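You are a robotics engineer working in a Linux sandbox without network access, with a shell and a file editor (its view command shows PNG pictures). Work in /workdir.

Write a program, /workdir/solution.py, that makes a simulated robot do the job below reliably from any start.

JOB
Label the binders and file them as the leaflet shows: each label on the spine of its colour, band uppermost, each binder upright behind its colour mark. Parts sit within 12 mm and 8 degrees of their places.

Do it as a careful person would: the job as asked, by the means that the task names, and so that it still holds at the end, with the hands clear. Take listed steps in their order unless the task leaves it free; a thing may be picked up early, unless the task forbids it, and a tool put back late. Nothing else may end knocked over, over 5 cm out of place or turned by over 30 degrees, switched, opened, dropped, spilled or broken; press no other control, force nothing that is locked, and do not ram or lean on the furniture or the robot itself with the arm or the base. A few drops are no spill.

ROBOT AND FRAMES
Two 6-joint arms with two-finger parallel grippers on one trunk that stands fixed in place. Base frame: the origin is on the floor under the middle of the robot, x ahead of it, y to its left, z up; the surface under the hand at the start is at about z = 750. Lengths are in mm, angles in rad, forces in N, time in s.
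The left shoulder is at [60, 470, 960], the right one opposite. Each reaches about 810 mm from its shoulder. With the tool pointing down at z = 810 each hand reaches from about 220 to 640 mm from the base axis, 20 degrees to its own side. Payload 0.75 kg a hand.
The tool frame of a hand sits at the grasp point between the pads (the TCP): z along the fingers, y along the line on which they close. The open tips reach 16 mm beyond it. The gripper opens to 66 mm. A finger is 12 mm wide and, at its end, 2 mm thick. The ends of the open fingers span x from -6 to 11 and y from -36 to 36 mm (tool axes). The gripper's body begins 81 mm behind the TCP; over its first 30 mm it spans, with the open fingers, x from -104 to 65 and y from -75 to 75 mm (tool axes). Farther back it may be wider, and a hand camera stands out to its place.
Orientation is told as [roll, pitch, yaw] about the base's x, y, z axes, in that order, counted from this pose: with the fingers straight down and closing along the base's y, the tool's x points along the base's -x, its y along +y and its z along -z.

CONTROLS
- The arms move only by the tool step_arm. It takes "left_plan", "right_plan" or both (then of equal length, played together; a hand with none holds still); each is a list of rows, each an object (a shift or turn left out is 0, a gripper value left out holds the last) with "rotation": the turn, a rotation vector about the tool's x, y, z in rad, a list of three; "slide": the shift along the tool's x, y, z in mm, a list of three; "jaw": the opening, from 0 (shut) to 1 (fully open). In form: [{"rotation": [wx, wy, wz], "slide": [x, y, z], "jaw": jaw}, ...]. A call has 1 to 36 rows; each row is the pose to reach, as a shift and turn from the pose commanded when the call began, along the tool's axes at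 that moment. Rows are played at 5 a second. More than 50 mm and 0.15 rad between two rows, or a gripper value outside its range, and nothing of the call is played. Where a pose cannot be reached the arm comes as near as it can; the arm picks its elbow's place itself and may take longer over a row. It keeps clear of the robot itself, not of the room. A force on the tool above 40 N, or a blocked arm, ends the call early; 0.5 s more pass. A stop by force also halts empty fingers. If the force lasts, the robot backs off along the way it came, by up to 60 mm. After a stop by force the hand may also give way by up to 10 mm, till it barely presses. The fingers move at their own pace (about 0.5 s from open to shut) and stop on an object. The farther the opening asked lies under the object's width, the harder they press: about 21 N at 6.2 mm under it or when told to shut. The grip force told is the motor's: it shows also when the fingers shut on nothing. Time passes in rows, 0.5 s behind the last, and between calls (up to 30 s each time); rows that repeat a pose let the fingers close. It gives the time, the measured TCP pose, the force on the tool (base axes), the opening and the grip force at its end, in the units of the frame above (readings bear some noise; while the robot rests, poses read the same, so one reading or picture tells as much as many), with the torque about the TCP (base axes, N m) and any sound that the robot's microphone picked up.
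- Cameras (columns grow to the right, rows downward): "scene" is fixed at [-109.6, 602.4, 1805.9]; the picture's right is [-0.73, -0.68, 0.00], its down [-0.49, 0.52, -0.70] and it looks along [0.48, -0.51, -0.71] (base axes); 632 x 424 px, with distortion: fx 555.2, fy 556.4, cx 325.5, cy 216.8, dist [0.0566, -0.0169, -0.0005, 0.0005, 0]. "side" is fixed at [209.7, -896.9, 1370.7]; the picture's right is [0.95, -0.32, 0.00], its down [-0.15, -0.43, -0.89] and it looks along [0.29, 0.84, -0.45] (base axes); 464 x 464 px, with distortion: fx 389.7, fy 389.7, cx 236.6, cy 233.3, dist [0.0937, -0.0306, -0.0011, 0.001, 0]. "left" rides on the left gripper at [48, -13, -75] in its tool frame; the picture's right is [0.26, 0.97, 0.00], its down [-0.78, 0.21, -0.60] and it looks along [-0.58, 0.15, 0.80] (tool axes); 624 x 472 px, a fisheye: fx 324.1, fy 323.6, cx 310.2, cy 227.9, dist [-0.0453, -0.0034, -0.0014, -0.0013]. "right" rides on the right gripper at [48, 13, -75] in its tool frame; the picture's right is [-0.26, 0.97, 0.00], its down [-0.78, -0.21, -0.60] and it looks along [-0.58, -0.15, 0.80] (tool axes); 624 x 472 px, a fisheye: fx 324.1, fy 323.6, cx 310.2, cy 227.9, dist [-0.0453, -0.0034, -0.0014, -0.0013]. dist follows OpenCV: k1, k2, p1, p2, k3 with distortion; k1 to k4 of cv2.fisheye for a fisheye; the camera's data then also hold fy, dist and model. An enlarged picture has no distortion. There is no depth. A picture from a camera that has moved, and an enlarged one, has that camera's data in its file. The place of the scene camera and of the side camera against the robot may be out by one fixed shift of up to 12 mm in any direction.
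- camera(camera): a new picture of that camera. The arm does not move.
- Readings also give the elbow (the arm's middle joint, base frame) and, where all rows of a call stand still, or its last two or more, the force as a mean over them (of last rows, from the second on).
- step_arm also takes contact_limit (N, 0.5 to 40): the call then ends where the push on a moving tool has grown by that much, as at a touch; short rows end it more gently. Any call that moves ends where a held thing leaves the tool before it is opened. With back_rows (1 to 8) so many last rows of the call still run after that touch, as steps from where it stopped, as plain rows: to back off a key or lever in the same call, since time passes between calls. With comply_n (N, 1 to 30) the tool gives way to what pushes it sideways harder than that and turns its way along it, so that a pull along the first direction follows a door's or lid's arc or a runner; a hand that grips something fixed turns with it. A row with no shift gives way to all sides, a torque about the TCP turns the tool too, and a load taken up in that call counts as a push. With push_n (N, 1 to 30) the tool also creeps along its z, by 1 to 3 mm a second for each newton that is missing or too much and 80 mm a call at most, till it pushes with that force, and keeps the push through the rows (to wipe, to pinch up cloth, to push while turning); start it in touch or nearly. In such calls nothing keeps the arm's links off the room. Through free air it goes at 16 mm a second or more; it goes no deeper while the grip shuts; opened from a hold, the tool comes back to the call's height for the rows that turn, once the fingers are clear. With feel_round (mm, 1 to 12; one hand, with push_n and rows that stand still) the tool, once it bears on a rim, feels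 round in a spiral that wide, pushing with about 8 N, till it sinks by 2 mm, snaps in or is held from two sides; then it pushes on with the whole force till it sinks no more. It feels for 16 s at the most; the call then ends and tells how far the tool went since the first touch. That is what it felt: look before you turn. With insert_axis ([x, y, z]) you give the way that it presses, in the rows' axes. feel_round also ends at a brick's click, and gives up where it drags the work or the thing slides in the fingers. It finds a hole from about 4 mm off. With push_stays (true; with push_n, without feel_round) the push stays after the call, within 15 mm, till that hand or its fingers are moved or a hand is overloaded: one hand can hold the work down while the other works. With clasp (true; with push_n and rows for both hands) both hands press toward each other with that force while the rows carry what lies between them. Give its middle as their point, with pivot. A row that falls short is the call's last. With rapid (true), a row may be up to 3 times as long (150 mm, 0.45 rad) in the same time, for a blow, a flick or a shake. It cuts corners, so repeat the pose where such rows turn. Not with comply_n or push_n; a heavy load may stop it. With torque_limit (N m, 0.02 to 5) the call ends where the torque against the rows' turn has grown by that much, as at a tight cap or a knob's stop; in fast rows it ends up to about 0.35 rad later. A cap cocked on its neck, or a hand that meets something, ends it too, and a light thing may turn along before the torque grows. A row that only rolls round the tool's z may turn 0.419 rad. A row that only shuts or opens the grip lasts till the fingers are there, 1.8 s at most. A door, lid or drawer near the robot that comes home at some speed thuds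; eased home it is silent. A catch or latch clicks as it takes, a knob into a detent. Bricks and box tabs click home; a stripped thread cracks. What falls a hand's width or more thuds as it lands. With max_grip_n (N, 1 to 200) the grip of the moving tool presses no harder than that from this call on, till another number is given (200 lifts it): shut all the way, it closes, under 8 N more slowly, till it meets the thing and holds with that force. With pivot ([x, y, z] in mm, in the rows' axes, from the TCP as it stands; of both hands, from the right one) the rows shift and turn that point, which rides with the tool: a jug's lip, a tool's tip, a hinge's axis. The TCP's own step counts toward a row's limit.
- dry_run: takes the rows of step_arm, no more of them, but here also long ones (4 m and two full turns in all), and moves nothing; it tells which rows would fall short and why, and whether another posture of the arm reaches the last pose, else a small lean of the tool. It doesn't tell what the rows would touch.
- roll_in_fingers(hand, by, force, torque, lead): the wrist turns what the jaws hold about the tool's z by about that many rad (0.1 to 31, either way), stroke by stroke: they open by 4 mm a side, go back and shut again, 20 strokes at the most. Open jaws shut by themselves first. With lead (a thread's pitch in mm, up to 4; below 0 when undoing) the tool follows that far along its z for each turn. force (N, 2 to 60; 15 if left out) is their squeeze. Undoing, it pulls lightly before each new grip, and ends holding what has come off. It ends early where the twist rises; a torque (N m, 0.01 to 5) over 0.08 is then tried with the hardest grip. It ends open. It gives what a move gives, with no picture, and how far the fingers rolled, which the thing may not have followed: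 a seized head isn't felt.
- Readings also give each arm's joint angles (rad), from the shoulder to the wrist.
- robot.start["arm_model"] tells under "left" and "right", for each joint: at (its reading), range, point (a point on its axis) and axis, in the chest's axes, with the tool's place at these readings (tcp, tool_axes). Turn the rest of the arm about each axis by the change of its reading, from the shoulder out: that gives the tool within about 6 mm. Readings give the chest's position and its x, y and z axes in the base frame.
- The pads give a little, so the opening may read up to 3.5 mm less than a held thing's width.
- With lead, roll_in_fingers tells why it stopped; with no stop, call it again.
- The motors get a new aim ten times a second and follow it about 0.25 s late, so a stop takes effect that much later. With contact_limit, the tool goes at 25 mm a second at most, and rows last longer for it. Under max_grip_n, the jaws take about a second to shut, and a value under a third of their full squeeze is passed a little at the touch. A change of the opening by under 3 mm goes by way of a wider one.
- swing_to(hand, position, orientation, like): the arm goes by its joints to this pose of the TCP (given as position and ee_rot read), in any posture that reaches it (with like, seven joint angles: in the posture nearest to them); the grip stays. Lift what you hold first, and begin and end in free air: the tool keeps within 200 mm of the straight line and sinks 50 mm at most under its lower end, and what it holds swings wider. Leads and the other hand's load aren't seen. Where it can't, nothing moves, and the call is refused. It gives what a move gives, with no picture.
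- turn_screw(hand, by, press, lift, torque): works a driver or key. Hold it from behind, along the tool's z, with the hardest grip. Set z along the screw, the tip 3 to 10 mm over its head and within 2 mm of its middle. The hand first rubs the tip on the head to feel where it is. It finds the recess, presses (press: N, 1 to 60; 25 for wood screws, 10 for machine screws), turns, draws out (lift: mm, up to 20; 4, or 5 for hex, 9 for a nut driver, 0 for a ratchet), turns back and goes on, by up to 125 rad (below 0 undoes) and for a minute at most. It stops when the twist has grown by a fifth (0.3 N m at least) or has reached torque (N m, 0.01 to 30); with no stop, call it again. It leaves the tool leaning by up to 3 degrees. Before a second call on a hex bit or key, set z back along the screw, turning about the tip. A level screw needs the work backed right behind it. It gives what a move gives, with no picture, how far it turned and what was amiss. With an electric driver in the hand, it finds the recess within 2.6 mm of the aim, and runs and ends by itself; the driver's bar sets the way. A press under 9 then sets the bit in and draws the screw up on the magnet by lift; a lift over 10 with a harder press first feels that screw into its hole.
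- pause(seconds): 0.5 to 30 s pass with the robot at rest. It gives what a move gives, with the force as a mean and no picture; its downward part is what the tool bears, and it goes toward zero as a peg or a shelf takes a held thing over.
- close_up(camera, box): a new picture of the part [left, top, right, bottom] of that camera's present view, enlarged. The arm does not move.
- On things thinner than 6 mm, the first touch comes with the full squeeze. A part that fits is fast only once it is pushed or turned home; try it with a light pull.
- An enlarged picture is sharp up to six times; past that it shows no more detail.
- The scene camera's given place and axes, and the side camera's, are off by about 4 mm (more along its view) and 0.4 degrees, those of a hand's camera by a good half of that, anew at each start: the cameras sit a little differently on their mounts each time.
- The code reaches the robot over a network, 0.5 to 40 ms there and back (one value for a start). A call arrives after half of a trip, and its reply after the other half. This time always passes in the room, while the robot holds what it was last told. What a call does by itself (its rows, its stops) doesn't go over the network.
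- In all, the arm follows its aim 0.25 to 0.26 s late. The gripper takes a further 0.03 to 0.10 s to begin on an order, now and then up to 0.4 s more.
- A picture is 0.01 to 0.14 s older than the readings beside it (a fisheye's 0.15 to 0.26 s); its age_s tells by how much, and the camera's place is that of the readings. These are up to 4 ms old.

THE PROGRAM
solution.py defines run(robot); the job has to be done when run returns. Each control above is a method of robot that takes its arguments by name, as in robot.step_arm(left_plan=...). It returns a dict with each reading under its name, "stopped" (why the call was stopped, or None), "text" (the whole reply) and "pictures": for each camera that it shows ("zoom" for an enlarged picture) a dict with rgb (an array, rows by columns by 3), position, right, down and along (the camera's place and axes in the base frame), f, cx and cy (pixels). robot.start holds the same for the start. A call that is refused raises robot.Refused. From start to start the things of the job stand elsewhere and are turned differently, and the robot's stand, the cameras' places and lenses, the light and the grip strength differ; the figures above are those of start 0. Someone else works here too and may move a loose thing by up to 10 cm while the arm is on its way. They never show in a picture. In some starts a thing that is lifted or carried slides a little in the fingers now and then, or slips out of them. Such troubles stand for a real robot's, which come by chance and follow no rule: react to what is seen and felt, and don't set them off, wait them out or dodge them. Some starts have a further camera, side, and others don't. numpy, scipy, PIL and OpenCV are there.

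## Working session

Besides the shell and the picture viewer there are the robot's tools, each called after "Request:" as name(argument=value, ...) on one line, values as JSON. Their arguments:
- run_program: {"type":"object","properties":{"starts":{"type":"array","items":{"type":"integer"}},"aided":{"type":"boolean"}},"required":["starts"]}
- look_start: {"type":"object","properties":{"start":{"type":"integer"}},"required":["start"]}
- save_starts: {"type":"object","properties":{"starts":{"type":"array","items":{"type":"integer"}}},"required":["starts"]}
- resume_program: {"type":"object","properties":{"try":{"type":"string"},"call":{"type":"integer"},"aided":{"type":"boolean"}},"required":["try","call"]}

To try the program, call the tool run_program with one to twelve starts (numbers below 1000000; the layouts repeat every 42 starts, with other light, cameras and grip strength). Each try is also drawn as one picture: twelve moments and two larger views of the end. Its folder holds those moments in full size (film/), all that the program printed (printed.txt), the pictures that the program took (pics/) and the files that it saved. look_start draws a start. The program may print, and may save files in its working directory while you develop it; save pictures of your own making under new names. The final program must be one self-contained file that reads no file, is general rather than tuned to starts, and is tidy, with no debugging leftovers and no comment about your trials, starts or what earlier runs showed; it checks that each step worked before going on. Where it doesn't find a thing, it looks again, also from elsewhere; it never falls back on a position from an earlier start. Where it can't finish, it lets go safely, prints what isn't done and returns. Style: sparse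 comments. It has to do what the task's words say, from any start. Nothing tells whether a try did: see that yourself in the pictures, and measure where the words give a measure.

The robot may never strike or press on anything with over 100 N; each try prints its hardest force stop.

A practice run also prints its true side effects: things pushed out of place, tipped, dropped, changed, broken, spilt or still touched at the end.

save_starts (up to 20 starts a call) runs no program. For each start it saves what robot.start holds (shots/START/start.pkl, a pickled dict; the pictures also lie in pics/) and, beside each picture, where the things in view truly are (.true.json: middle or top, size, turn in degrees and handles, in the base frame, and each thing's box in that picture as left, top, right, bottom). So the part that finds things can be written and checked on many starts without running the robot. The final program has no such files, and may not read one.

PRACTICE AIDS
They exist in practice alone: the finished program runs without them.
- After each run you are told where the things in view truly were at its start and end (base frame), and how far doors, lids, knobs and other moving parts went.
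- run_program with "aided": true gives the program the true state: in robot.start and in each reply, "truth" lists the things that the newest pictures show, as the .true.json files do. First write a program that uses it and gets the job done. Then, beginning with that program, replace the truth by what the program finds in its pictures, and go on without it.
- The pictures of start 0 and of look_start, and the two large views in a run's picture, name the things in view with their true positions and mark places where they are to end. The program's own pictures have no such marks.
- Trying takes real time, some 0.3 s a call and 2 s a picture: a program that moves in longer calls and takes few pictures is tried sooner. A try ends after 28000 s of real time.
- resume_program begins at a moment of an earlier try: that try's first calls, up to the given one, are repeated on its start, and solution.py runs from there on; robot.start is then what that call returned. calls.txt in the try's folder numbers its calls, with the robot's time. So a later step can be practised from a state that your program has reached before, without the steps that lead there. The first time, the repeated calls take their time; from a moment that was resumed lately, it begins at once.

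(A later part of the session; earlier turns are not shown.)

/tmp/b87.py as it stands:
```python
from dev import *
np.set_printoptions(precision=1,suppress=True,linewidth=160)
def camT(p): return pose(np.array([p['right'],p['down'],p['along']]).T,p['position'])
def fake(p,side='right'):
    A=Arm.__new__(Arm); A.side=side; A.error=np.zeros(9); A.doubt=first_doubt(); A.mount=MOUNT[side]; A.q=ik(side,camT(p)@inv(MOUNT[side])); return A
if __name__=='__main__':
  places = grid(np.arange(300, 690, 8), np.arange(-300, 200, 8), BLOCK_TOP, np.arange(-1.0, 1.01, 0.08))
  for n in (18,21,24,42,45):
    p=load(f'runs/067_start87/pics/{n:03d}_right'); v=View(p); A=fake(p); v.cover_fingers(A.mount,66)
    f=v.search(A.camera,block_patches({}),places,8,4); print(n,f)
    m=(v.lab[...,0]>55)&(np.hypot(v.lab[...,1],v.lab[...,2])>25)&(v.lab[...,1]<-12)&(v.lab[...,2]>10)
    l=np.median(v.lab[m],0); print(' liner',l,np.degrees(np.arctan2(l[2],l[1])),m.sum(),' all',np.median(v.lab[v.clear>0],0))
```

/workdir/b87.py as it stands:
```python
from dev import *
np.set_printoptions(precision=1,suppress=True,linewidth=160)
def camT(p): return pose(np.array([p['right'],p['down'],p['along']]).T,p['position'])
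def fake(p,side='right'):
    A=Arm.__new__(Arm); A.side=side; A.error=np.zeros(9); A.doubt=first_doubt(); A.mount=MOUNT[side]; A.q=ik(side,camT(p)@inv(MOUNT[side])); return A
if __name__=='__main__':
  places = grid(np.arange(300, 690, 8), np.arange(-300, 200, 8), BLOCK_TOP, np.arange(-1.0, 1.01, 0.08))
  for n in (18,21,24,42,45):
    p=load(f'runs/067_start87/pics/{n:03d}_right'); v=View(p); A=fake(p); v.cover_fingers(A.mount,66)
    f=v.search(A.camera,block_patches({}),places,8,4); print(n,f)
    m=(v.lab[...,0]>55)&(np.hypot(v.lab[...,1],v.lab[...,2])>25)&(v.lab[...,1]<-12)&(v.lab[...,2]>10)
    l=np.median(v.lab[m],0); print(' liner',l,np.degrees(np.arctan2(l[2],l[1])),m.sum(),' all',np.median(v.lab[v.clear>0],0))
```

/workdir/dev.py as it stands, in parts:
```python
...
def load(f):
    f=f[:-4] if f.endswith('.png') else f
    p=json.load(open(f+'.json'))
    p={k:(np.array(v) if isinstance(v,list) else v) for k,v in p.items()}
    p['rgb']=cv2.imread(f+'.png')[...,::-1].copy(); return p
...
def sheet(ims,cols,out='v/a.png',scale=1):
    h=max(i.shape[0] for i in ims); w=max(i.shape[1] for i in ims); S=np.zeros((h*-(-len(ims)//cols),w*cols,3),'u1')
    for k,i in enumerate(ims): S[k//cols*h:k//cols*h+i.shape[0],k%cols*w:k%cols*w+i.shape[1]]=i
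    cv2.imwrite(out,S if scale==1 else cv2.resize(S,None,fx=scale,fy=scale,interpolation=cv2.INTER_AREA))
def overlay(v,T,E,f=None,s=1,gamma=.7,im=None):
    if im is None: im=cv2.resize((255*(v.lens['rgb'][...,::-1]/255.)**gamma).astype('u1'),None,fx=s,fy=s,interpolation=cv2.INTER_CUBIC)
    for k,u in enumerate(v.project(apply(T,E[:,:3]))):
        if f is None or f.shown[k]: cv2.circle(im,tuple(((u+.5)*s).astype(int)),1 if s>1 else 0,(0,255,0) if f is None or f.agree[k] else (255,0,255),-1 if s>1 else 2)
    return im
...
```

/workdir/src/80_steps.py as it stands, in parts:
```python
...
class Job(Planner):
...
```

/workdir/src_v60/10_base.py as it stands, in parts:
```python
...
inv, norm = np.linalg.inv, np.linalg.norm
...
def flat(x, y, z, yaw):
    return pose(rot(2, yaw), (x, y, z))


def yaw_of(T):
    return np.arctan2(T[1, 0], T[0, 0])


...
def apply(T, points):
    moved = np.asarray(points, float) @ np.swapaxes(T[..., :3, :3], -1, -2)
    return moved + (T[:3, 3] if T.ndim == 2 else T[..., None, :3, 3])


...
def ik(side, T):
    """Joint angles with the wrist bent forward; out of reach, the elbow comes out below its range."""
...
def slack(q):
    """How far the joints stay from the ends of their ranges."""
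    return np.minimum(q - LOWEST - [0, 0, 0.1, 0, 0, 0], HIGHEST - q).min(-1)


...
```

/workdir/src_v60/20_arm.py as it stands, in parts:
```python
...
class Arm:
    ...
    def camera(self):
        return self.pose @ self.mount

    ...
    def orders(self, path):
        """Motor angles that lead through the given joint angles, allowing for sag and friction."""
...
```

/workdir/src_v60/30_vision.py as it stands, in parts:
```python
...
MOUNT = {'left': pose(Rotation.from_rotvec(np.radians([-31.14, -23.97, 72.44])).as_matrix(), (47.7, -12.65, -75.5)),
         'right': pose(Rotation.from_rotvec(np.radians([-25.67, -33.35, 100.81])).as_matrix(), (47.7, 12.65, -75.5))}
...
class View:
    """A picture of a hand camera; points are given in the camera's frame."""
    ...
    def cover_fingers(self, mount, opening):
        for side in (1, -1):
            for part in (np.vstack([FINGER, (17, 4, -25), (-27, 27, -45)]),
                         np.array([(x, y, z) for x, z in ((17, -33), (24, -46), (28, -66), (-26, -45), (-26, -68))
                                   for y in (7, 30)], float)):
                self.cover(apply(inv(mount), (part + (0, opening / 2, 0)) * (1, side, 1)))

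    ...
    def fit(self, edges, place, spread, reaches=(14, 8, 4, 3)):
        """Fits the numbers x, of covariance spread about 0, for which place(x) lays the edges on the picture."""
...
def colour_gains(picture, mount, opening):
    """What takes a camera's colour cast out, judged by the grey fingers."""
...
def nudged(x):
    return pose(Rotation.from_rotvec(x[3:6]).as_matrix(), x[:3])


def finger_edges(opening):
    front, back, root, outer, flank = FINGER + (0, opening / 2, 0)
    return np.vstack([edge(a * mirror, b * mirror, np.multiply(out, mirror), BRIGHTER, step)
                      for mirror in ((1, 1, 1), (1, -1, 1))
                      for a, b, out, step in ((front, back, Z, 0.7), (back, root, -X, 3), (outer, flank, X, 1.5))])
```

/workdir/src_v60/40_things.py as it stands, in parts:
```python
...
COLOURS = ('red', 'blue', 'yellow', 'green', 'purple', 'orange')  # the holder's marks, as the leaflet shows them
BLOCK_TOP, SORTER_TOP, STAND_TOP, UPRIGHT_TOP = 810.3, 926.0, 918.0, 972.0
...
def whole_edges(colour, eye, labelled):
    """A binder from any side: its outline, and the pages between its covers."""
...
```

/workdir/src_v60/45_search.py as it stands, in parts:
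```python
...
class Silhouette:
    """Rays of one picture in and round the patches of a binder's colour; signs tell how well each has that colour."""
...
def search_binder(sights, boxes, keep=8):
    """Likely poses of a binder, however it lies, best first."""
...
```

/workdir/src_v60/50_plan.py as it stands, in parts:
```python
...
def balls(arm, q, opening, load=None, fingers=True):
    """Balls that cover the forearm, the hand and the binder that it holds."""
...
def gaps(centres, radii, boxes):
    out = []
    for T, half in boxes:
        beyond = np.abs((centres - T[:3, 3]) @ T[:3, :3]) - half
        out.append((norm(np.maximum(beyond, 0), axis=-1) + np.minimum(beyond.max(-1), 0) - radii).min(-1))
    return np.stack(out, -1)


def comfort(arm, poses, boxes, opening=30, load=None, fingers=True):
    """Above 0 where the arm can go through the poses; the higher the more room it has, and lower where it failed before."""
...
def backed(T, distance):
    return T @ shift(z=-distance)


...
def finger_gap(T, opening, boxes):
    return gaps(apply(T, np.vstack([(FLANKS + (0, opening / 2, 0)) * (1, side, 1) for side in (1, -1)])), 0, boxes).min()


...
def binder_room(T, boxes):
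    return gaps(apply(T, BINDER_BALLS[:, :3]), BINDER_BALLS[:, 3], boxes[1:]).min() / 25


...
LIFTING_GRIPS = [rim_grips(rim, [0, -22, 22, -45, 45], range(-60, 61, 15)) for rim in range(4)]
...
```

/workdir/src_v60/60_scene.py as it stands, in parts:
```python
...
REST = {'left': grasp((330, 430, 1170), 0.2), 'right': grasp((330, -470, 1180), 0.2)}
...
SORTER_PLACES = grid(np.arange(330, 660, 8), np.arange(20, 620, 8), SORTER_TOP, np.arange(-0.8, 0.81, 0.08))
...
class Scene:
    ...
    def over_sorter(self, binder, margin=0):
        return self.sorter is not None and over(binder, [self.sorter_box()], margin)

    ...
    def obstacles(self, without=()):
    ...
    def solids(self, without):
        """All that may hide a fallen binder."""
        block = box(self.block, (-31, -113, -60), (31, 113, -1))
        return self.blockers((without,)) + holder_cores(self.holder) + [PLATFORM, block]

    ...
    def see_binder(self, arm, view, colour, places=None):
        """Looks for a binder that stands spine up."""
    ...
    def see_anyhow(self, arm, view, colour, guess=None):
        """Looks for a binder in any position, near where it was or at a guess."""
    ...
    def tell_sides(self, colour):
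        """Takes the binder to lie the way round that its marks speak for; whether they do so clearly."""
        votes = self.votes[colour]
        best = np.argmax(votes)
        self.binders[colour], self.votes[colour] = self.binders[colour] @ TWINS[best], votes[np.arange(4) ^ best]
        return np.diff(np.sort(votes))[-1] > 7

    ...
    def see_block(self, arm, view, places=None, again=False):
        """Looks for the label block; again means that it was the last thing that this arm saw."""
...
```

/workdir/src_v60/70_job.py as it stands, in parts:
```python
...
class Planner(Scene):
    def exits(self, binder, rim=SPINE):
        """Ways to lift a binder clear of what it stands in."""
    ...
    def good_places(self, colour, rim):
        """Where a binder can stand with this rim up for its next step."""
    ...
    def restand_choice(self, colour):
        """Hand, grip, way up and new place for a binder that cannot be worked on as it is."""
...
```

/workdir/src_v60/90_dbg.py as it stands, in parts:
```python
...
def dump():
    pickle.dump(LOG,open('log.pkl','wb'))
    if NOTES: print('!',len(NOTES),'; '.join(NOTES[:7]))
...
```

```bash
cd /workdir; sed -n 299,400p src/60_scene.py; sed -n 228,259p src/70_job.py
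```

```text
    def find_binder(self, colour):
        """Looks for a binder that has fallen or been moved, and finds out which way round it is."""
        place, sights = apply(self.last_seen.get(colour, self.sorter), (0, 0, -84)), []
        self.unknown = [box(shift(*place[:2]), (-170, -170, 0), (170, 170, 975))]
        self.votes.pop(colour, None)
        solid = self.solids(colour)
        alike = [box(self.block, (-60, -120, -3), (36, 120, 3)), box(self.holder, (-112, -96, 5), (112, -88, 38))]
        try:
            for arm, view in self.views_around(place, 380):
                if self.see_binder(arm, view, colour, SORTER_PLACES):
                    return
                sights.append(Silhouette(view, arm.camera, colour, solid, alike))
                if any(self.see_anyhow(arm, view, colour, guess) for guess in search_binder(sights[-2:], solid)[:4]):
                    break
            else:
                raise Trouble(f'the {colour} binder is not to be seen')
        finally:
            self.unknown = []
        tried = [arm.pose]
        while len(tried) < 5 and self.look_at_binder(arm, colour, tried) and not self.tell_sides(colour):
            tried.append(arm.pose)
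        self.tell_sides(colour)
        DBG('found', colour, apply(self.binders[colour], (0, 0, -84)), self.binders[colour][2, :3] * 100, self.votes[colour]); tell(colour + ' binder')

    def see_label(self, arm, view, colour, places=None):
        """Looks for a label that lies loose and face up."""
        for guesses, doubt in self.guesses(arm, view, colour + ' label', self.loose.get(colour),
                                          label_patches(colour), places, 6):
            fit = arm.locate(view, guesses, lambda T, eye: (field_edges(colour, 2), self.blockers()),
                             (doubt, doubt, 0.3, 0.002, 0.002, 0.15), (8, 5, 3))
            if fit is not None: DBG('loose', colour, doubt, fit.count, round(fit.share, 2), fit.place[:3, 3], view=view, fit=fit, arm=arm, name=colour + ' spine label')
            if fit is None or any(apart(self.label_source(other), fit.place)[0] < 10 for other in self.labels):
                continue
            tint = view.tint(colour, inv(arm.camera) @ fit.place, label_patches(colour))
            if fit.count >= 36 and fit.share > 0.75 and tint > 0.3:
                self.loose[colour], self.seen_by[colour + ' label'] = level(arm.believe(fit), guesses[0][2, 3]), arm
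                return True
        return False

    def find_label(self, colour, distance):
        """Looks for a fallen label on the block and on the table."""
        place = self.last_seen[colour + ' label'][:3, 3]
        near = around(flat(*place[:2], BLOCK_TOP, 0), 150, 6, np.pi, 0.2)
        on_block = near[gaps(near[:, None, :3], 0, [box(self.block, (-59, -115, -1), (33, 115, 1))])[:, 0] <= 0]
        for arm, view in self.views_around(place, distance):
            if any(self.see_label(arm, view, colour, places)
                   for places in (on_block, near + (TABLE - BLOCK_TOP) * np.eye(4)[2]) if len(places)):
                return True
        return False

    def find_binders(self):
        for view in self.survey_views(self.left, 'binders'):
            if all([self.see_binder(self.left, view, c, SORTER_PLACES) for c in COLOURS if c not in self.binders]):
                break
        if not self.binders:
            raise Trouble('the binders are not to be seen')
        places = np.array(list(self.binders.values()))
        self.sorter = flat(*places[:, :2, 3].mean(0), TABLE, np.median([yaw_of(T) for T in places]))

    def see_block(self, arm, view, places=None, again=False):
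        """Looks for the label block; again means that it was the last thing that this arm saw."""
        for guesses, doubt in self.guesses(arm, view, 'block', self.block, block_patches(self.labels), places):
            fit = arm.locate(view, guesses, lambda T, eye: (block_edges(self.labels), self.blockers()),
                             None if again and doubt < 5 else (20, 20, 0.3, 0.002, 0.002, 0.08))
            if fit is not None: DBG('block', doubt, fit.count, round(fit.share, 2), round(fit.strain), view=view, fit=fit, arm=arm, name='label block')
            if fit is not None and fit.count >= 50 and fit.share > (0.65 if self.labels else 0.8):
                self.block, self.seen_by['block'] = level(arm.believe(fit), BLOCK_TOP), arm
                return True
        return False

    def find_block(self):
        places = grid(np.arange(300, 690, 8), np.arange(-300, 200, 8), BLOCK_TOP, np.arange(-1.0, 1.01, 0.08))
        if not any(self.see_block(self.right, view, places) for view in self.survey_views(self.right, 'block')):
            raise Trouble('the label block is not to be seen')

    def read_colours(self, view):
        """Notes which colour shows at which of the block's six places."""
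        if not self.see_block(self.right, view):
            return False
        pixels = view.project(apply(inv(self.right.camera) @ self.block @ BANDS, patch([-4, 0, 4], [-4, 0, 4], 0)[0]))
        seen = np.median(sample(view.lab, pixels), axis=1)
        misfit = np.abs(wrap(np.arctan2(seen[:, 2], seen[:, 1])[:, None] - np.radians([TINTS[c][2] for c in COLOURS])))
        shown = sample(view.clear, pixels).all(1) & (norm(seen[:, 1:], axis=1) > 8)
        rows, picks = linear_sum_assignment(misfit ** 2 * shown[:, None])
        if shown.sum() < 5 or misfit[rows, picks][shown].max() > 0.45:
            return False
        self.labels = {COLOURS[j]: k for k, j in zip(rows, picks)}
        self.places_on_block = dict(self.labels)
        return True

    def find_labels(self):
        self.find_block()
        if not self.look_at(self.right, apply(self.block, BLOCK_POINTS), 280, self.read_colours):
            raise Trouble('the labels are not to be seen')

    def look_at(self, arm, points, distance, see, avoid=(), slant=(0, 0, 0), tries=3):
        """Tries one viewpoint after another until see(view) succeeds."""
        tried = list(avoid)
        for attempt in range(tries):
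            tried.append(viewpoint(arm, points, self.obstacles(), distance * (1 + 0.2 * attempt), tried, attempt, slant))
            self.go(arm, tried[-1], arm.widest)
            if see(arm.view()):
        binder, boxes = self.binders[colour], self.obstacles((colour,))
        # A flat binder slides under the labels' ends, and some way under the robot's platform.
        walls = [(shift(-75 * squarely(binder)) @ boxes[1][0], boxes[1][1])] + [(T, half) for T, half in boxes[2:] if half[2] > 5]
        walls = [(T, half + 500 * np.abs(T[2, :3]).round()) for T, half in walls]
        spots, moves, presses = random_strokes(binder, 5000)
        steep = abs(binder[2, 1]) < 0.94
        ways = shoved(binder, spots, moves, np.where(presses | steep, 500, 100))
        ends = ways[:, -1] @ MIDDLE
        cells = (np.c_[ends[:, :2, 3], np.arctan2(ends[:, 1, 0], ends[:, 0, 0])] - LYING_FIRST) / LYING_STEPS
        left = map_coordinates(self.raising_distances(colour, walls), cells.T, order=1, mode='grid-wrap')
        before, free = (gaps(apply(T, BINDER_OUTLINE), 0, walls) for T in (binder, ways))
        costs = (left + 0.05 * norm(moves, axis=1)) / 150 + 60 * (free < np.minimum(before, 3) - 3).any((1, 2))
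        if steep:
            # Fingertips slide off a steep cover; pushed along, a leaning binder slips down.
            costs += 3 * presses + (norm(moves, axis=1) < 70)

        def option(cost, k):
            start = spots[k] - 20 * moves[k] / norm(moves[k]) * (not presses[k])
            start[2] = spots[k, 2] if presses[k] else TABLE + 9
            end = np.r_[(spots + moves)[k, :2], start[2]]
            options = []
            for arm, turn, lean in product(self.arms.values(), (0, 0.8, -0.8), (0, 0.3)):
                away = start - SHOULDER[arm.side]
                tool = flat(0, 0, 0, np.arctan2(away[1], away[0]) + turn) @ grasp((0, 0, 0), lean) @ TIP
                path = np.array([shift(*point) @ tool for point in (start + 70 * Z, start, end, end + 50 * Z)])
                options.append((2 * comfort(arm, path, boxes[1:], 0), cost + 0.03 * abs(turn) + 0.1 * lean,
                                arm, path, presses[k], ways[k, -1]))
            return best_of(options)

        return first_good(option(cost, k) for cost, k in islice(by_cost(costs, range(len(costs))), 400) if cost < 60)
```

```bash
cd /workdir; sed -n 1,58p src/50_plan.py; grep -n "^def standing\|^def spine_up\|^def upright\|^def squarely\|^def in_sorter\|^def over\|^def upper_rim\|^def in_place" -A4 src/*.py | cut -d- -f3- ; cat > s2.py <<'E'
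from b87 import *
import time
d='runs/073_start317/pics/'
def job():
    J=Job.__new__(Job); J.arms={}
    for s in ('left','right'):
        A=fake(load(d+'000_'+s),s); A.q=ik(s,REST[s]); A.opening=66; A.load=A.label=A.colour=None; A.shunned=[]; J.arms[s]=A
    J.left,J.right=J.arms['left'],J.arms['right']
    J.block=flat(512,-153,BLOCK_TOP,np.radians(2)); J.holder=flat(500,-416,750,np.radians(-26)); J.sorter=flat(478,232,750,np.radians(22))
    J.binders={c:flat(x,y,SORTER_TOP,np.radians(22)) for c,x,y in (('red',486,211),('blue',437,333),('yellow',520,130))}
    J.labels={'red':1,'blue':2,'green':3,'yellow':0}; J.loose={}; J.seen_by={}; J.last_seen={}; J.votes={}; J.laid={}; J.ready={'orange','purple'}; J.filed={'orange','purple'}; J.unknown=[]; J.near_side=-1; J.home=None
    return J
if __name__=='__main__':
  J=job(); g=colour_gains(load(d+'000_left'),MOUNT['left'],66); sights=[]; ims=[]
  solid=J.solids('green')
  for n in (337,340,344,347,350):
    p=load(d+f'{n}_left'); v=View(p,g); A=J.left; A.q=fake(p,'left').q; v.cover_fingers(A.mount,66)
    if 'green' not in J.binders:
        sights.append(Silhouette(v,A.camera,'green',solid,[]))
        ok=any(J.see_anyhow(A,v,'green',guess) for guess in search_binder(sights[-2:],solid)[:4])
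    else: ok=J.see_anyhow(A,v,'green'); J.tell_sides('green')
    if ok:
        T=J.binders['green']; print(n,T[:3,3],T[2,:3]*100,np.degrees(yaw_of(T)),'in sorter frame',(inv(J.sorter)@T)[:3,3])
        ims.append(overlay(v,inv(A.camera)@T,whole_edges('green',apply(inv(T),A.camera[:3,3]),False)))
    else: print(n,ok)
  pickle.dump(J.binders,open('/tmp/b317.pkl','wb')); sheet(ims,3)
E
time python3 s2.py
```

```text
# ----------------------------------------------------------------- planning

FINGER_BALLS = np.array([(3.5, 2, 11, 5), (2, 6, -2, 9), (0, 11, -18, 14), (-2, 17, -38, 20), (-2, 18, -62, 25)], float)
HAND_BALLS = np.array([(x, y, -93, 17) for x in (-22, 6) for y in (-60, -30, 0, 30, 60)]
                      + [(43, -12, -83, 25), (43, 12, -83, 25), (-60, 0, -122, 28), (-92, 0, -122, 28),
                         (0, 0, -125, 38), (0, 0, -160, 38), (0, 0, -200, 42)], float)
BINDER_BALLS = np.array([(x, 0, z, 12) for x in np.linspace(-103, 103, 8) for z in np.linspace(-160, -8, 6)])
ROOM = [box(np.eye(4), *span) for span in (
    ((-500, -1500, 0), (1500, 1500, TABLE)),
    ((-300, -650, 0), (182, 650, 835)),
    ((0, 410, 0), (125, 530, 1000)), ((0, -530, 0), (125, -410, 1000)),
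    ((650, -320, 0), (1500, 900, 1040)), ((780, -320, 0), (1500, 900, 1200)),
    ((380, 560, 0), (1500, 1200, 830)),
    ((640, -1200, 0), (1500, -320, 900)), ((300, -1200, 0), (1500, -640, 900)), ((720, -1200, 0), (1500, -640, 1200)))]
PLATFORM = box(np.eye(4), (-300, -650, 776), (180, 650, 833))
DESK_ENDS = [ROOM[1], box(np.eye(4), (640, -1500, 0), (1500, 1500, 1500)), box(np.eye(4), (0, -1500, 0), (1500, -640, 1500))]


def balls(arm, q, opening, load=None, fingers=True):
    """Balls that cover the forearm, the hand and the binder that it holds."""
    elbow, T = chain(arm.side, q)[0], arm.fk(q)
    wrist = T[:, :3, 3] - HAND * T[:, :3, 2]
    local = [HAND_BALLS]
    if fingers:
        local += [(FINGER_BALLS + (0, opening / 2, 0, 0)) * (1, s, 1, 1) for s in (1, -1)]
    if load is not None:
        local.append(np.c_[apply(load, BINDER_BALLS[:, :3]), BINDER_BALLS[:, 3]])
    local = np.vstack(local)
    forearm = elbow[:, None] + (wrist - elbow)[:, None] * np.linspace(0.3, 0.85, 4)[:, None]
    return np.concatenate([apply(T, local[:, :3]), forearm], 1), np.r_[local[:, 3], [40] * 4]


def gaps(centres, radii, boxes):
    out = []
    for T, half in boxes:
        beyond = np.abs((centres - T[:3, 3]) @ T[:3, :3]) - half
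        out.append((norm(np.maximum(beyond, 0), axis=-1) + np.minimum(beyond.max(-1), 0) - radii).min(-1))
    return np.stack(out, -1)


def comfort(arm, poses, boxes, opening=30, load=None, fingers=True):
    """Above 0 where the arm can go through the poses; the higher the more room it has, and lower where it failed before."""
    poses, q = np.asarray(poses), arm.ik(poses)
    room = min(slack(q).min() / 0.35, (q[:, 4].min() - 0.25) / 0.3, 2.5 * (q[:, 2].min() - LOWEST[2]) ** 2)
    if room < 0 or (len(q) > 1 and np.abs(np.diff(q, axis=0)).max() > 2.5):
        return min(room, 0) - 0.4
    room = min(room, gaps(*balls(arm, q, opening, load, fingers), boxes).min() / 25, 1.0)
    for T in arm.shunned:
        if ((norm(poses[:, :3, 3] - T[:3, 3], axis=1) < 45) & (norm(rotvec(inv(T) @ poses), axis=1) < 0.1)).any():
            room = min(room, room / 2, 0.35)
    return room


def lever(arm, poses):
    """How far the held binder's middle is out from under the grip."""
    return norm((poses[:, :3, :3] @ apply(arm.load, (0, 0, -84)))[:, :2], axis=1)


src/40_things.py:98:def spine_up_edges(colour, eye, depth, labelled):
    """Seen end on, the covers' thin rims lose their colour in the shade below the spine."""
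    edges = binder_edges(colour, eye, depth, labelled)
    edges[(edges[:, 2] < -50) & (np.abs(edges[:, 7]) == 1), 9:12] = 0
    return edges

src/40_things.py:119:def upright_edges(colour, eye):
    return np.vstack([moved(UPRIGHT, binder_edges(colour, apply(TOP_EDGE, eye), labelled=True)), top_edges(colour, eye)])


def page_edges(colour, eye, rim):

src/40_things.py:157:def upright_patches(colour):
    along = np.arange(-70, 71, 20)
    return [patch(along, 0, [-40, -110, -180], colour, 1), patch(along, 0, [-250, 40], colour, -0.5),
            patch([-105, 105], 0, [-40, -110, -180], colour, -0.5)]


src/40_things.py:163:def upper_rim(T):
    return int(np.argmax([(T @ rim)[2, 2] for rim in RIMS]))


src/40_things.py:167:def squarely(T):
    """Whether a binder is known to stand or lie on one of its faces."""
    return np.abs(T[2, :3]).max() > 1 - 1e-9


src/40_things.py:172:def standing(T):
    return squarely(T) and abs(T[2, 1]) < 0.5


src/40_things.py:176:def spine_up(T):
    return standing(T) and upper_rim(T) == SPINE


src/40_things.py:180:def upright(T):
    return standing(T) and upper_rim(T) == TOP


src/40_things.py:184:def in_sorter(T):
    return spine_up(T) and T[2, 3] > STAND_TOP + 4


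src/40_things.py:188:def over(T, boxes, margin=0):
    """Whether a binder's middle is over any of the boxes."""
    return gaps((T @ MIDDLE)[None, :3, 3] * (1, 1, 0) + TABLE * Z, 0, boxes).min() <= margin


src/40_things.py:193:def in_place(off):
    """Whether a binder's top, seen from where it belongs, is there; pictures tell its height least well."""
    return (np.abs(off[:3, 3]) < (12, 12, 16)).all() and norm(rotvec(off)) < np.radians(6)


   search -212.0 -211.0 -210.0 -210.0 -210.0 -209.0 -208.0 -207.0 
anyhow green 145 0.49 1 [407.  279.3 898.5] [-99.5  -5.9   8.1]  #None
anyhow green 145 0.49 1 [406.3 278.9 898.1] [-99.5  -5.7   8.3]  #None
anyhow green 97 0.43 1 [394.5 272.6 898.2] [ 99.2  -5.3 -11.7]  #None
anyhow green 104 0.46 0 [398.7 275.1 888.9] [ 99.2  -6.9 -10.7]  #None
337 False
   search -210.0 -209.0 -209.0 -209.0 -208.0 -208.0 -207.0 -207.0 
anyhow green 116 0.65 0 [432.5 278.4 889.6] [ 0.1 31.7 94.8]  #None
   votes [-22.  52. -16. -30.] 
340 [423.9 303.6 969.3] [ 0.1 31.7 94.8] -160.87588141136308 in sorter frame [-23.4  86.7 219.3]
anyhow green 200 0.69 0 [423.2 265.8 897. ] [ 7.3 52.5 84.8]  #None
   votes [-44.  82. -33. -41.] 
344 [416.2 309.8 968.2] [ -7.3 -52.5  84.8] 15.798825841715264 in sorter frame [-28.2  95.3 218.2]
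anyhow green 57 0.22 0 [417.3 284.8 900.2] [-23.1 -67.7  69.9]  #None
347 False
anyhow green 86 0.54 0 [419.7 286.4 878.5] [ -3.2 -40.5  91.4]  #None
350 False
real	0m6.702s
user	0m6.664s
sys	0m0.193s
```

View /workdir/v/a.png

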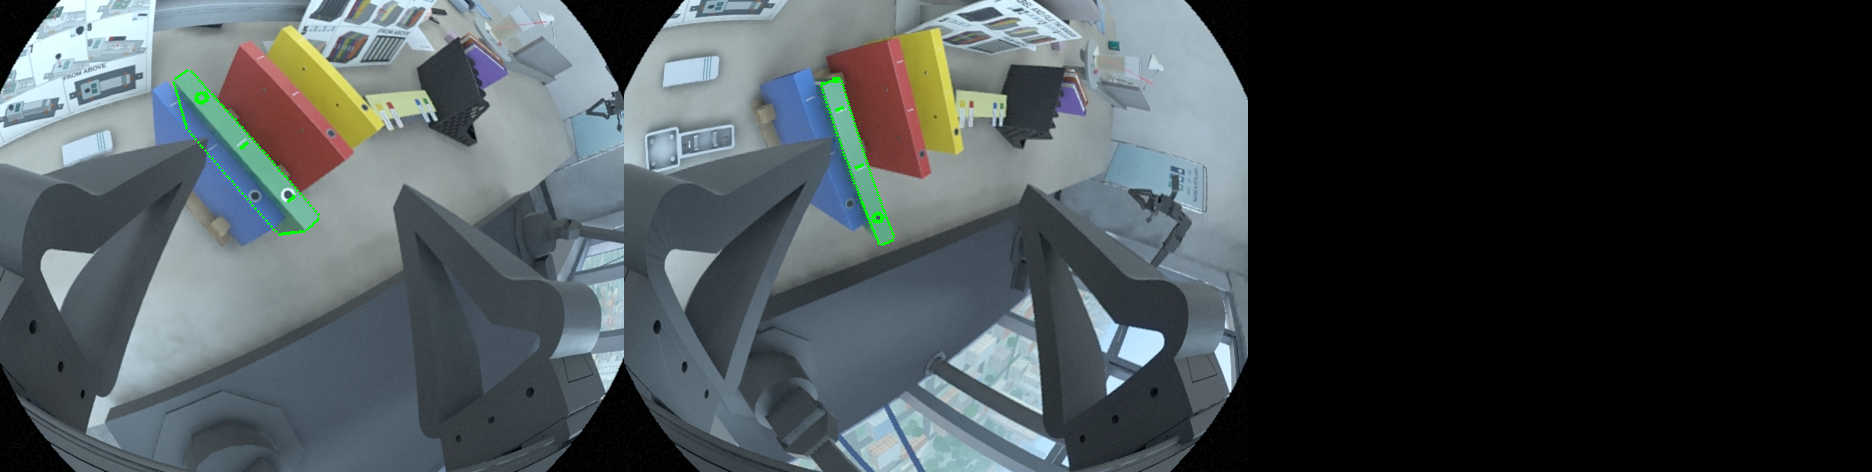

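```bash
cd /workdir; cat > s3.py <<'E'
from s2 import *
J=job(); J.binders=pickle.load(open('/tmp/b317.pkl','rb')); T=J.binders['green']
t=time.time(); r=J.restand_choice('green'); print(r[:2],time.time()-t)
boxes=J.obstacles(('green',)); print(J.over_sorter(T,60))
for way in J.exits(T,0):
    print('way',binder_room(way[-1],boxes))
    for G in LIFTING_GRIPS[0]:
        A=J.left
        P=[backed(T@G,60),T@G,*way@G]; q=A.ik(np.array(P))
        c=comfort(A,P,boxes,fingers=False)
        if slack(q)[:2].min()>0: print('  ',G[:3,3],round(np.degrees(np.arcsin(G[0,2]))),G[1,1].round(),'c',round(c,2),'slack',slack(q)*10,'gap',gaps(*balls(A,q,30,None,False),boxes).min(1),'fg',round(finger_gap(T@G,38,boxes)))
    break
print(len(J.good_places('green',0)))
E
python3 s3.py
```

```text
(np.float64(0.9707831635849402), np.float64(0.11966676402407621)) 2.5962612628936768
True
way 3.1195177253041044
   [13.4  0.  -9.1] -45 1.0 c -0.46 slack [ 1.1  3.   1.8 -0.2] gap [ 11.6  22.1  48.7 134.9] fg 12
   [10.9  0.  -9.5] -30 1.0 c 0.54 slack [3.9 5.7 4.4 1.9] gap [ 40.2  47.7  66.3 170.1] fg 9
   [ 4.4  0.  -5.8] -30 -1.0 c 0.1 slack [0.8 0.4 1.4 1.9] gap [ 86.9  42.6 100.6 219.6] fg 9
   [ 7.5  0.  -9.4] -15 1.0 c 1.0 slack [6.8 8.6 7.2 4.2] gap [ 86.7  74.8  99.7 210.2] fg 8
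   [ 0.4  0.  -7.5] -15 -1.0 c 0.12 slack [0.7 0.4 1.5 4.3] gap [112.1  59.2 116.9 245.5] fg 8
   [ 3.7  0.  -8.7] 0 1.0 c 1.0 slack [ 9.9  8.8 10.1  6.7] gap [138.7  80.6 136.7 244.6] fg 9
   [-3.7  0.  -8.7] 0 -1.0 c 0.25 slack [1.1 0.9 2.1 4.9] gap [130.4  73.  130.3 244.1] fg 9
   [-0.4  0.  -7.5] 15 1.0 c 1.0 slack [7.4 5.6 7.3 9.3] gap [128.5  70.8 127.7 241.1] fg 9
   [-7.5  0.  -9.4] 15 -1.0 c 0.6 slack [2.5 2.1 3.4 6.3] gap [140.3  82.8 136.2 240.5] fg 9
   [-4.4  0.  -5.8] 30 1.0 c 0.42 slack [4.2 2.3 4.4 8.9] gap [110.8  56.7 113.9 234.1] fg 10
   [-10.9   0.   -9.5] 30 -1.0 c 0.37 slack [4.1 2.1 4.3 8.8] gap [130.2  75.1 124.3 232.4] fg 10
   [-13.4   0.   -9.1] 45 -1.0 c 0.15 slack [3.1 1.4 2.9 7.8] gap [112.2  58.6 107.7 215.5] fg 12
   [-8.6  0.  -9.1] -45 1.0 c 0.05 slack [1.6 3.4 2.2 0.2] gap [ 32.7  15.9  69.8 151.3] fg 13
   [-11.1   0.   -9.5] -30 1.0 c 0.63 slack [4.3 6.1 4.7 2.2] gap [ 61.3  47.3  87.3 185.6] fg 11
   [-17.6   0.   -5.8] -30 -1.0 c 0.08 slack [0.7 0.3 1.4 2.2] gap [ 89.   44.3 102.3 234.3] fg 11
   [-14.5   0.   -9.4] -15 1.0 c 1.0 slack [7.1 8.9 7.4 4.5] gap [107.3  77.6 120.  225.6] fg 10
   [-21.6   0.   -7.5] -15 -1.0 c 0.13 slack [0.7 0.5 1.6 4.5] gap [114.3  61.1 118.7 245.3] fg 10
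   [-18.3   0.   -8.7] 0 1.0 c 1.0 slack [10.   8.6 10.2  6.9] gap [141.1  82.8 139.2 243.4] fg 10
   [-25.7   0.   -8.7] 0 -1.0 c 0.3 slack [1.3 1.1 2.3 5.3] gap [132.7  75.1 132.2 243.1] fg 10
   [-22.4   0.   -7.5] 15 1.0 c 1.0 slack [7.3 5.4 7.2 9.3] gap [130.9  73.  129.7 240.3] fg 11
   [-29.5   0.   -9.4] 15 -1.0 c 0.74 slack [3.  2.6 4.  6.9] gap [142.6  84.9 138.7 239.5] fg 11
   [-26.4   0.   -5.8] 30 1.0 c 0.42 slack [4.3 2.2 4.4 9.1] gap [117.5  60.2 116.6 232.4] fg 12
   [-32.9   0.   -9.5] 30 -1.0 c 0.38 slack [4.2 2.1 4.3 9. ] gap [123.3  77.8 126.9 222.2] fg 12
   [-35.4   0.   -9.1] 45 -1.0 c 0.35 slack [3.9 2.  3.5 8.3] gap [110.7  65.3 112.6 206.3] fg 14
   [-37.1   0.   -8.1] 60 -1.0 c 1.0 slack [5.6 5.5 5.7 8.7] gap [ 98.9  53.7  96.9 193.7] fg 17
   [35.4  0.  -9.1] -45 1.0 c -0.58 slack [ 0.5  2.5  1.3 -0.6] gap [ -9.5  27.6  27.6 119.6] fg 10
   [32.9  0.  -9.5] -30 1.0 c 0.44 slack [3.5 5.3 4.  1.5] gap [ 19.   43.5  45.3 155.6] fg 8
   [26.4  0.  -5.8] -30 -1.0 c 0.13 slack [0.9 0.5 1.5 1.5] gap [ 84.1  41.   99.  201.9] fg 8
   [29.5  0.  -9.4] -15 1.0 c 1.0 slack [6.6 8.3 6.9 4. ] gap [ 66.5  69.   79.8 195.7] fg 7
   [22.4  0.  -7.5] -15 -1.0 c 0.12 slack [0.7 0.4 1.5 4. ] gap [109.9  57.3 115.1 227.7] fg 7
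   [25.7  0.  -8.7] 0 1.0 c 1.0 slack [9.7 9.1 9.9 6.6] gap [122.9  78.4 121.7 237.2] fg 7
   [18.3  0.  -8.7] 0 -1.0 c 0.2 slack [1.  0.7 1.9 4.6] gap [128.1  71.  128.4 245.6] fg 7
   [21.6  0.  -7.5] 15 1.0 c 1.0 slack [7.5 5.8 7.5 9.3] gap [126.2  68.7 125.7 241.6] fg 7
   [14.5  0.  -9.4] 15 -1.0 c 0.48 slack [2.1 1.7 3.  5.8] gap [137.9  80.6 133.7 240.9] fg 7
   [17.6  0.  -5.8] 30 1.0 c 0.44 slack [4.1 2.3 4.4 8.8] gap [107.4  54.6 112.  235.5] fg 8
   [11.1  0.  -9.5] 30 -1.0 c 0.39 slack [4.  2.2 4.2 8.3] gap [127.5  72.6 121.8 234.3] fg 8
   [ 8.6  0.  -9.1] 45 -1.0 c -0.42 slack [2.4 0.9 2.4 7.3] gap [104.4  56.1 105.2 224.5] fg 11
   [-34.1   0.   -9.5] -30 1.0 c 0.71 slack [4.7 6.4 5.1 2.5] gap [ 83.4  49.  107.  202.8] fg 13
   [-40.6   0.   -5.8] -30 -1.0 c 0.08 slack [0.6 0.3 1.4 2.5] gap [ 91.2  46.1 104.  236. ] fg 13
   [-37.5   0.   -9.4] -15 1.0 c 1.0 slack [7.3 9.2 7.7 4.7] gap [128.9  80.2 129.3 242.5] fg 12
   [-44.6   0.   -7.5] -15 -1.0 c 0.16 slack [0.8 0.6 1.8 4.7] gap [116.7  63.1 120.6 243.4] fg 12
   [-41.3   0.   -8.7] 0 1.0 c 1.0 slack [10.2  8.4 10.   7. ] gap [143.6  85.1 141.4 242.7] fg 12
   [-48.7   0.   -8.7] 0 -1.0 c 0.38 slack [1.6 1.3 2.6 5.7] gap [135.1  77.3 134.2 242.6] fg 12
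   [-45.4   0.   -7.5] 15 1.0 c 1.0 slack [7.3 5.2 7.1 9.4] gap [135.3  76.7 132.6 238.9] fg 12
   [-52.5   0.   -9.4] 15 -1.0 c 0.94 slack [3.7 3.3 4.6 7.6] gap [133.7  87.2 141.4 229.7] fg 12
   [-49.4   0.   -5.8] 30 1.0 c 0.44 slack [4.5 2.3 4.6 9.3] gap [127.6  69.1 122.8 226.8] fg 13
   [-55.9   0.   -9.5] 30 -1.0 c 0.41 slack [4.5 2.2 4.5 9.3] gap [115.3  84.3 132.  213.2] fg 13
   [-53.2   0.   -3.8] 45 1.0 c 0.54 slack [4.7 2.6 4.1 9. ] gap [104.3  62.5 112.1 211.5] fg 16
   [-58.4   0.   -9.1] 45 -1.0 c 0.59 slack [4.9 2.8 4.2 9. ] gap [ 94.5  77.4 121.3 198.7] fg 16
   [-56.4   0.   -1.6] 60 1.0 c 0.88 slack [4.7 3.1 6.4 7.8] gap [ 92.   56.2 100.1 198. ] fg 19
   [-60.1   0.   -8.1] 60 -1.0 c 1.0 slack [5.5 5.8 6.5 7.6] gap [ 92.2  70.6 108.9 187. ] fg 19
   [55.9  0.  -9.5] -30 1.0 c -0.12 slack [3.  4.9 3.6 1.1] gap [ -3.   21.4  23.5 142. ] fg 6
   [49.4  0.  -5.8] -30 -1.0 c 0.17 slack [1.2 0.6 1.7 1.1] gap [ 62.   39.4  88.3 184. ] fg 6
   [52.5  0.  -9.4] -15 1.0 c 1.0 slack [6.2 7.9 6.5 3.7] gap [ 45.9  46.9  59.6 181.8] fg 5
   [45.4  0.  -7.5] -15 -1.0 c 0.13 slack [0.7 0.4 1.5 3.7] gap [ 99.6  55.4 111.8 209.8] fg 5
   [48.7  0.  -8.7] 0 1.0 c 1.0 slack [9.5 9.4 9.6 6.4] gap [102.6  76.2 102.  222.5] fg 5
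   [41.3  0.  -8.7] 0 -1.0 c 0.18 slack [0.9 0.6 1.7 4.4] gap [125.8  68.9 126.5 236.3] fg 5
   [44.6  0.  -7.5] 15 1.0 c 1.0 slack [7.7 6.  7.7 9.2] gap [123.7  66.5 123.7 242.5] fg 6
   [37.5  0.  -9.4] 15 -1.0 c 0.39 slack [1.7 1.4 2.7 5.4] gap [135.5  78.5 131.1 241.7] fg 6
   [40.6  0.  -5.8] 30 1.0 c 0.49 slack [4.1 2.5 4.4 8.7] gap [105.   52.5 110.1 236.5] fg 7
   [34.1  0.  -9.5] 30 -1.0 c 0.43 slack [4.  2.3 4.3 7.6] gap [122.7  66.9 119.2 235.4] fg 7
58
```

```bash
cd /workdir; cat > s3.py <<'E'
from s2 import *
import dev
J=job(); g=colour_gains(load(d+'000_left'),MOUNT['left'],66); A=J.left
def view(n,o=66):
    p=load(d+f'{n:03d}_left'); v=View(p,g); q=fake(p,'left').q
    A.bias=np.zeros(6); A.orders([q]); A.q=q; v.cover_fingers(A.mount,o); return v
p=load(d+'006_left'); fit=View(p,g).fit(finger_edges(66), lambda x: inv(MOUNT['left'] @ nudged(x)), np.diag(np.square([2, 2, 3, 0.004, 0.004, 0.004])), (22, 12, 6, 3)); A.mount=MOUNT['left']@nudged(fit.x)
J.labels={'yellow':5,'red':4,'purple':3,'orange':2,'blue':1,'green':0}; J.binders={}; J.filed=set()
J.see_block(A,view(41)); J.see_block(A,view(45),again=True)
v=view(49)
for c in COLOURS: J.see_binder(A,v,c,SORTER_PLACES)
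print(A.error*np.r_[[57]*6,1,1,1])
del J.binders['orange'],J.binders['purple']
J.see_binder(A,view(323,36),'green'); del J.binders['green']
sights=[]; ims=[]; solid=J.solids('green')
for n in (337,340,344,347,350):
    v=view(n)
    if 'green' not in J.binders:
        sights.append(Silhouette(v,A.camera,'green',solid,[]))
        ok=J.see_binder(A,v,'green',SORTER_PLACES) or any(J.see_anyhow(A,v,'green',guess) for guess in search_binder(sights[-2:],solid)[:4])
    else: ok=J.see_anyhow(A,v,'green'); print('told',J.tell_sides('green'))
    if 'green' in J.binders:
        T=J.binders['green']; print('>>',n,ok,T[:3,3],T[2,:3]*100,np.degrees(yaw_of(T)),'in sorter frame',(inv(J.sorter)@T)[:3,3], J.restand_choice('green')[:2])
        ims.append(overlay(v,inv(A.camera)@T,whole_edges('green',apply(inv(T),A.camera[:3,3]),False)))
    else: print(n,ok)
ims+=[cv2.imread(d+f'{n}_left.png') for n in (361,391)]
sheet(ims[:6],3)
E
python3 s3.py | grep -v "^binder\|search"
```

```text
block 10 398 0.98 5  #None
block 4 139 0.34 3  #None
block 10 396 1.0 4  #None
[-1.8 -0.5  0.4  4.9 -2.5 -1.3 -0.3  0.1  0.7]
anyhow green 98 0.77 0 [446.6 273.3 949.6] [  0.1  98.4 -17.6]  #None
   votes [-19.   0. -10. -38.] 
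>> 337 True [417.5 350.7 934.8] [  0.1  98.4 -17.6] -159.3601617045755 in sorter frame [-11.7 132.7 184.8] (-1, 0)
anyhow green 87 0.41 0 [451.8 252.6 962.5] [  1.5  98.8 -15.1]  #None
told True
>> 340 False [417.5 350.7 934.8] [ -0.1 -98.4 -17.6] 20.639838295424504 in sorter frame [-11.7 132.7 184.8] (-1, 0)
anyhow green 77 0.34 0 [451.1 254.3 969.8] [ -0.  -97.2 -23.6]  #None
told True
>> 344 False [417.5 350.7 934.8] [ -0.1 -98.4 -17.6] 20.639838295424504 in sorter frame [-11.7 132.7 184.8] (-1, 0)
anyhow green 61 0.39 0 [445.5 262.3 955.3] [ -1.3 -97.6 -21.6]  #None
told True
>> 347 False [417.5 350.7 934.8] [ -0.1 -98.4 -17.6] 20.639838295424504 in sorter frame [-11.7 132.7 184.8] (-1, 0)
anyhow green 42 0.45 0 [448.1 259.4 962.2] [ -0.2 -97.4 -22.7]  #None
told True
>> 350 False [417.5 350.7 934.8] [ -0.1 -98.4 -17.6] 20.639838295424504 in sorter frame [-11.7 132.7 184.8] (-1, 0)
```

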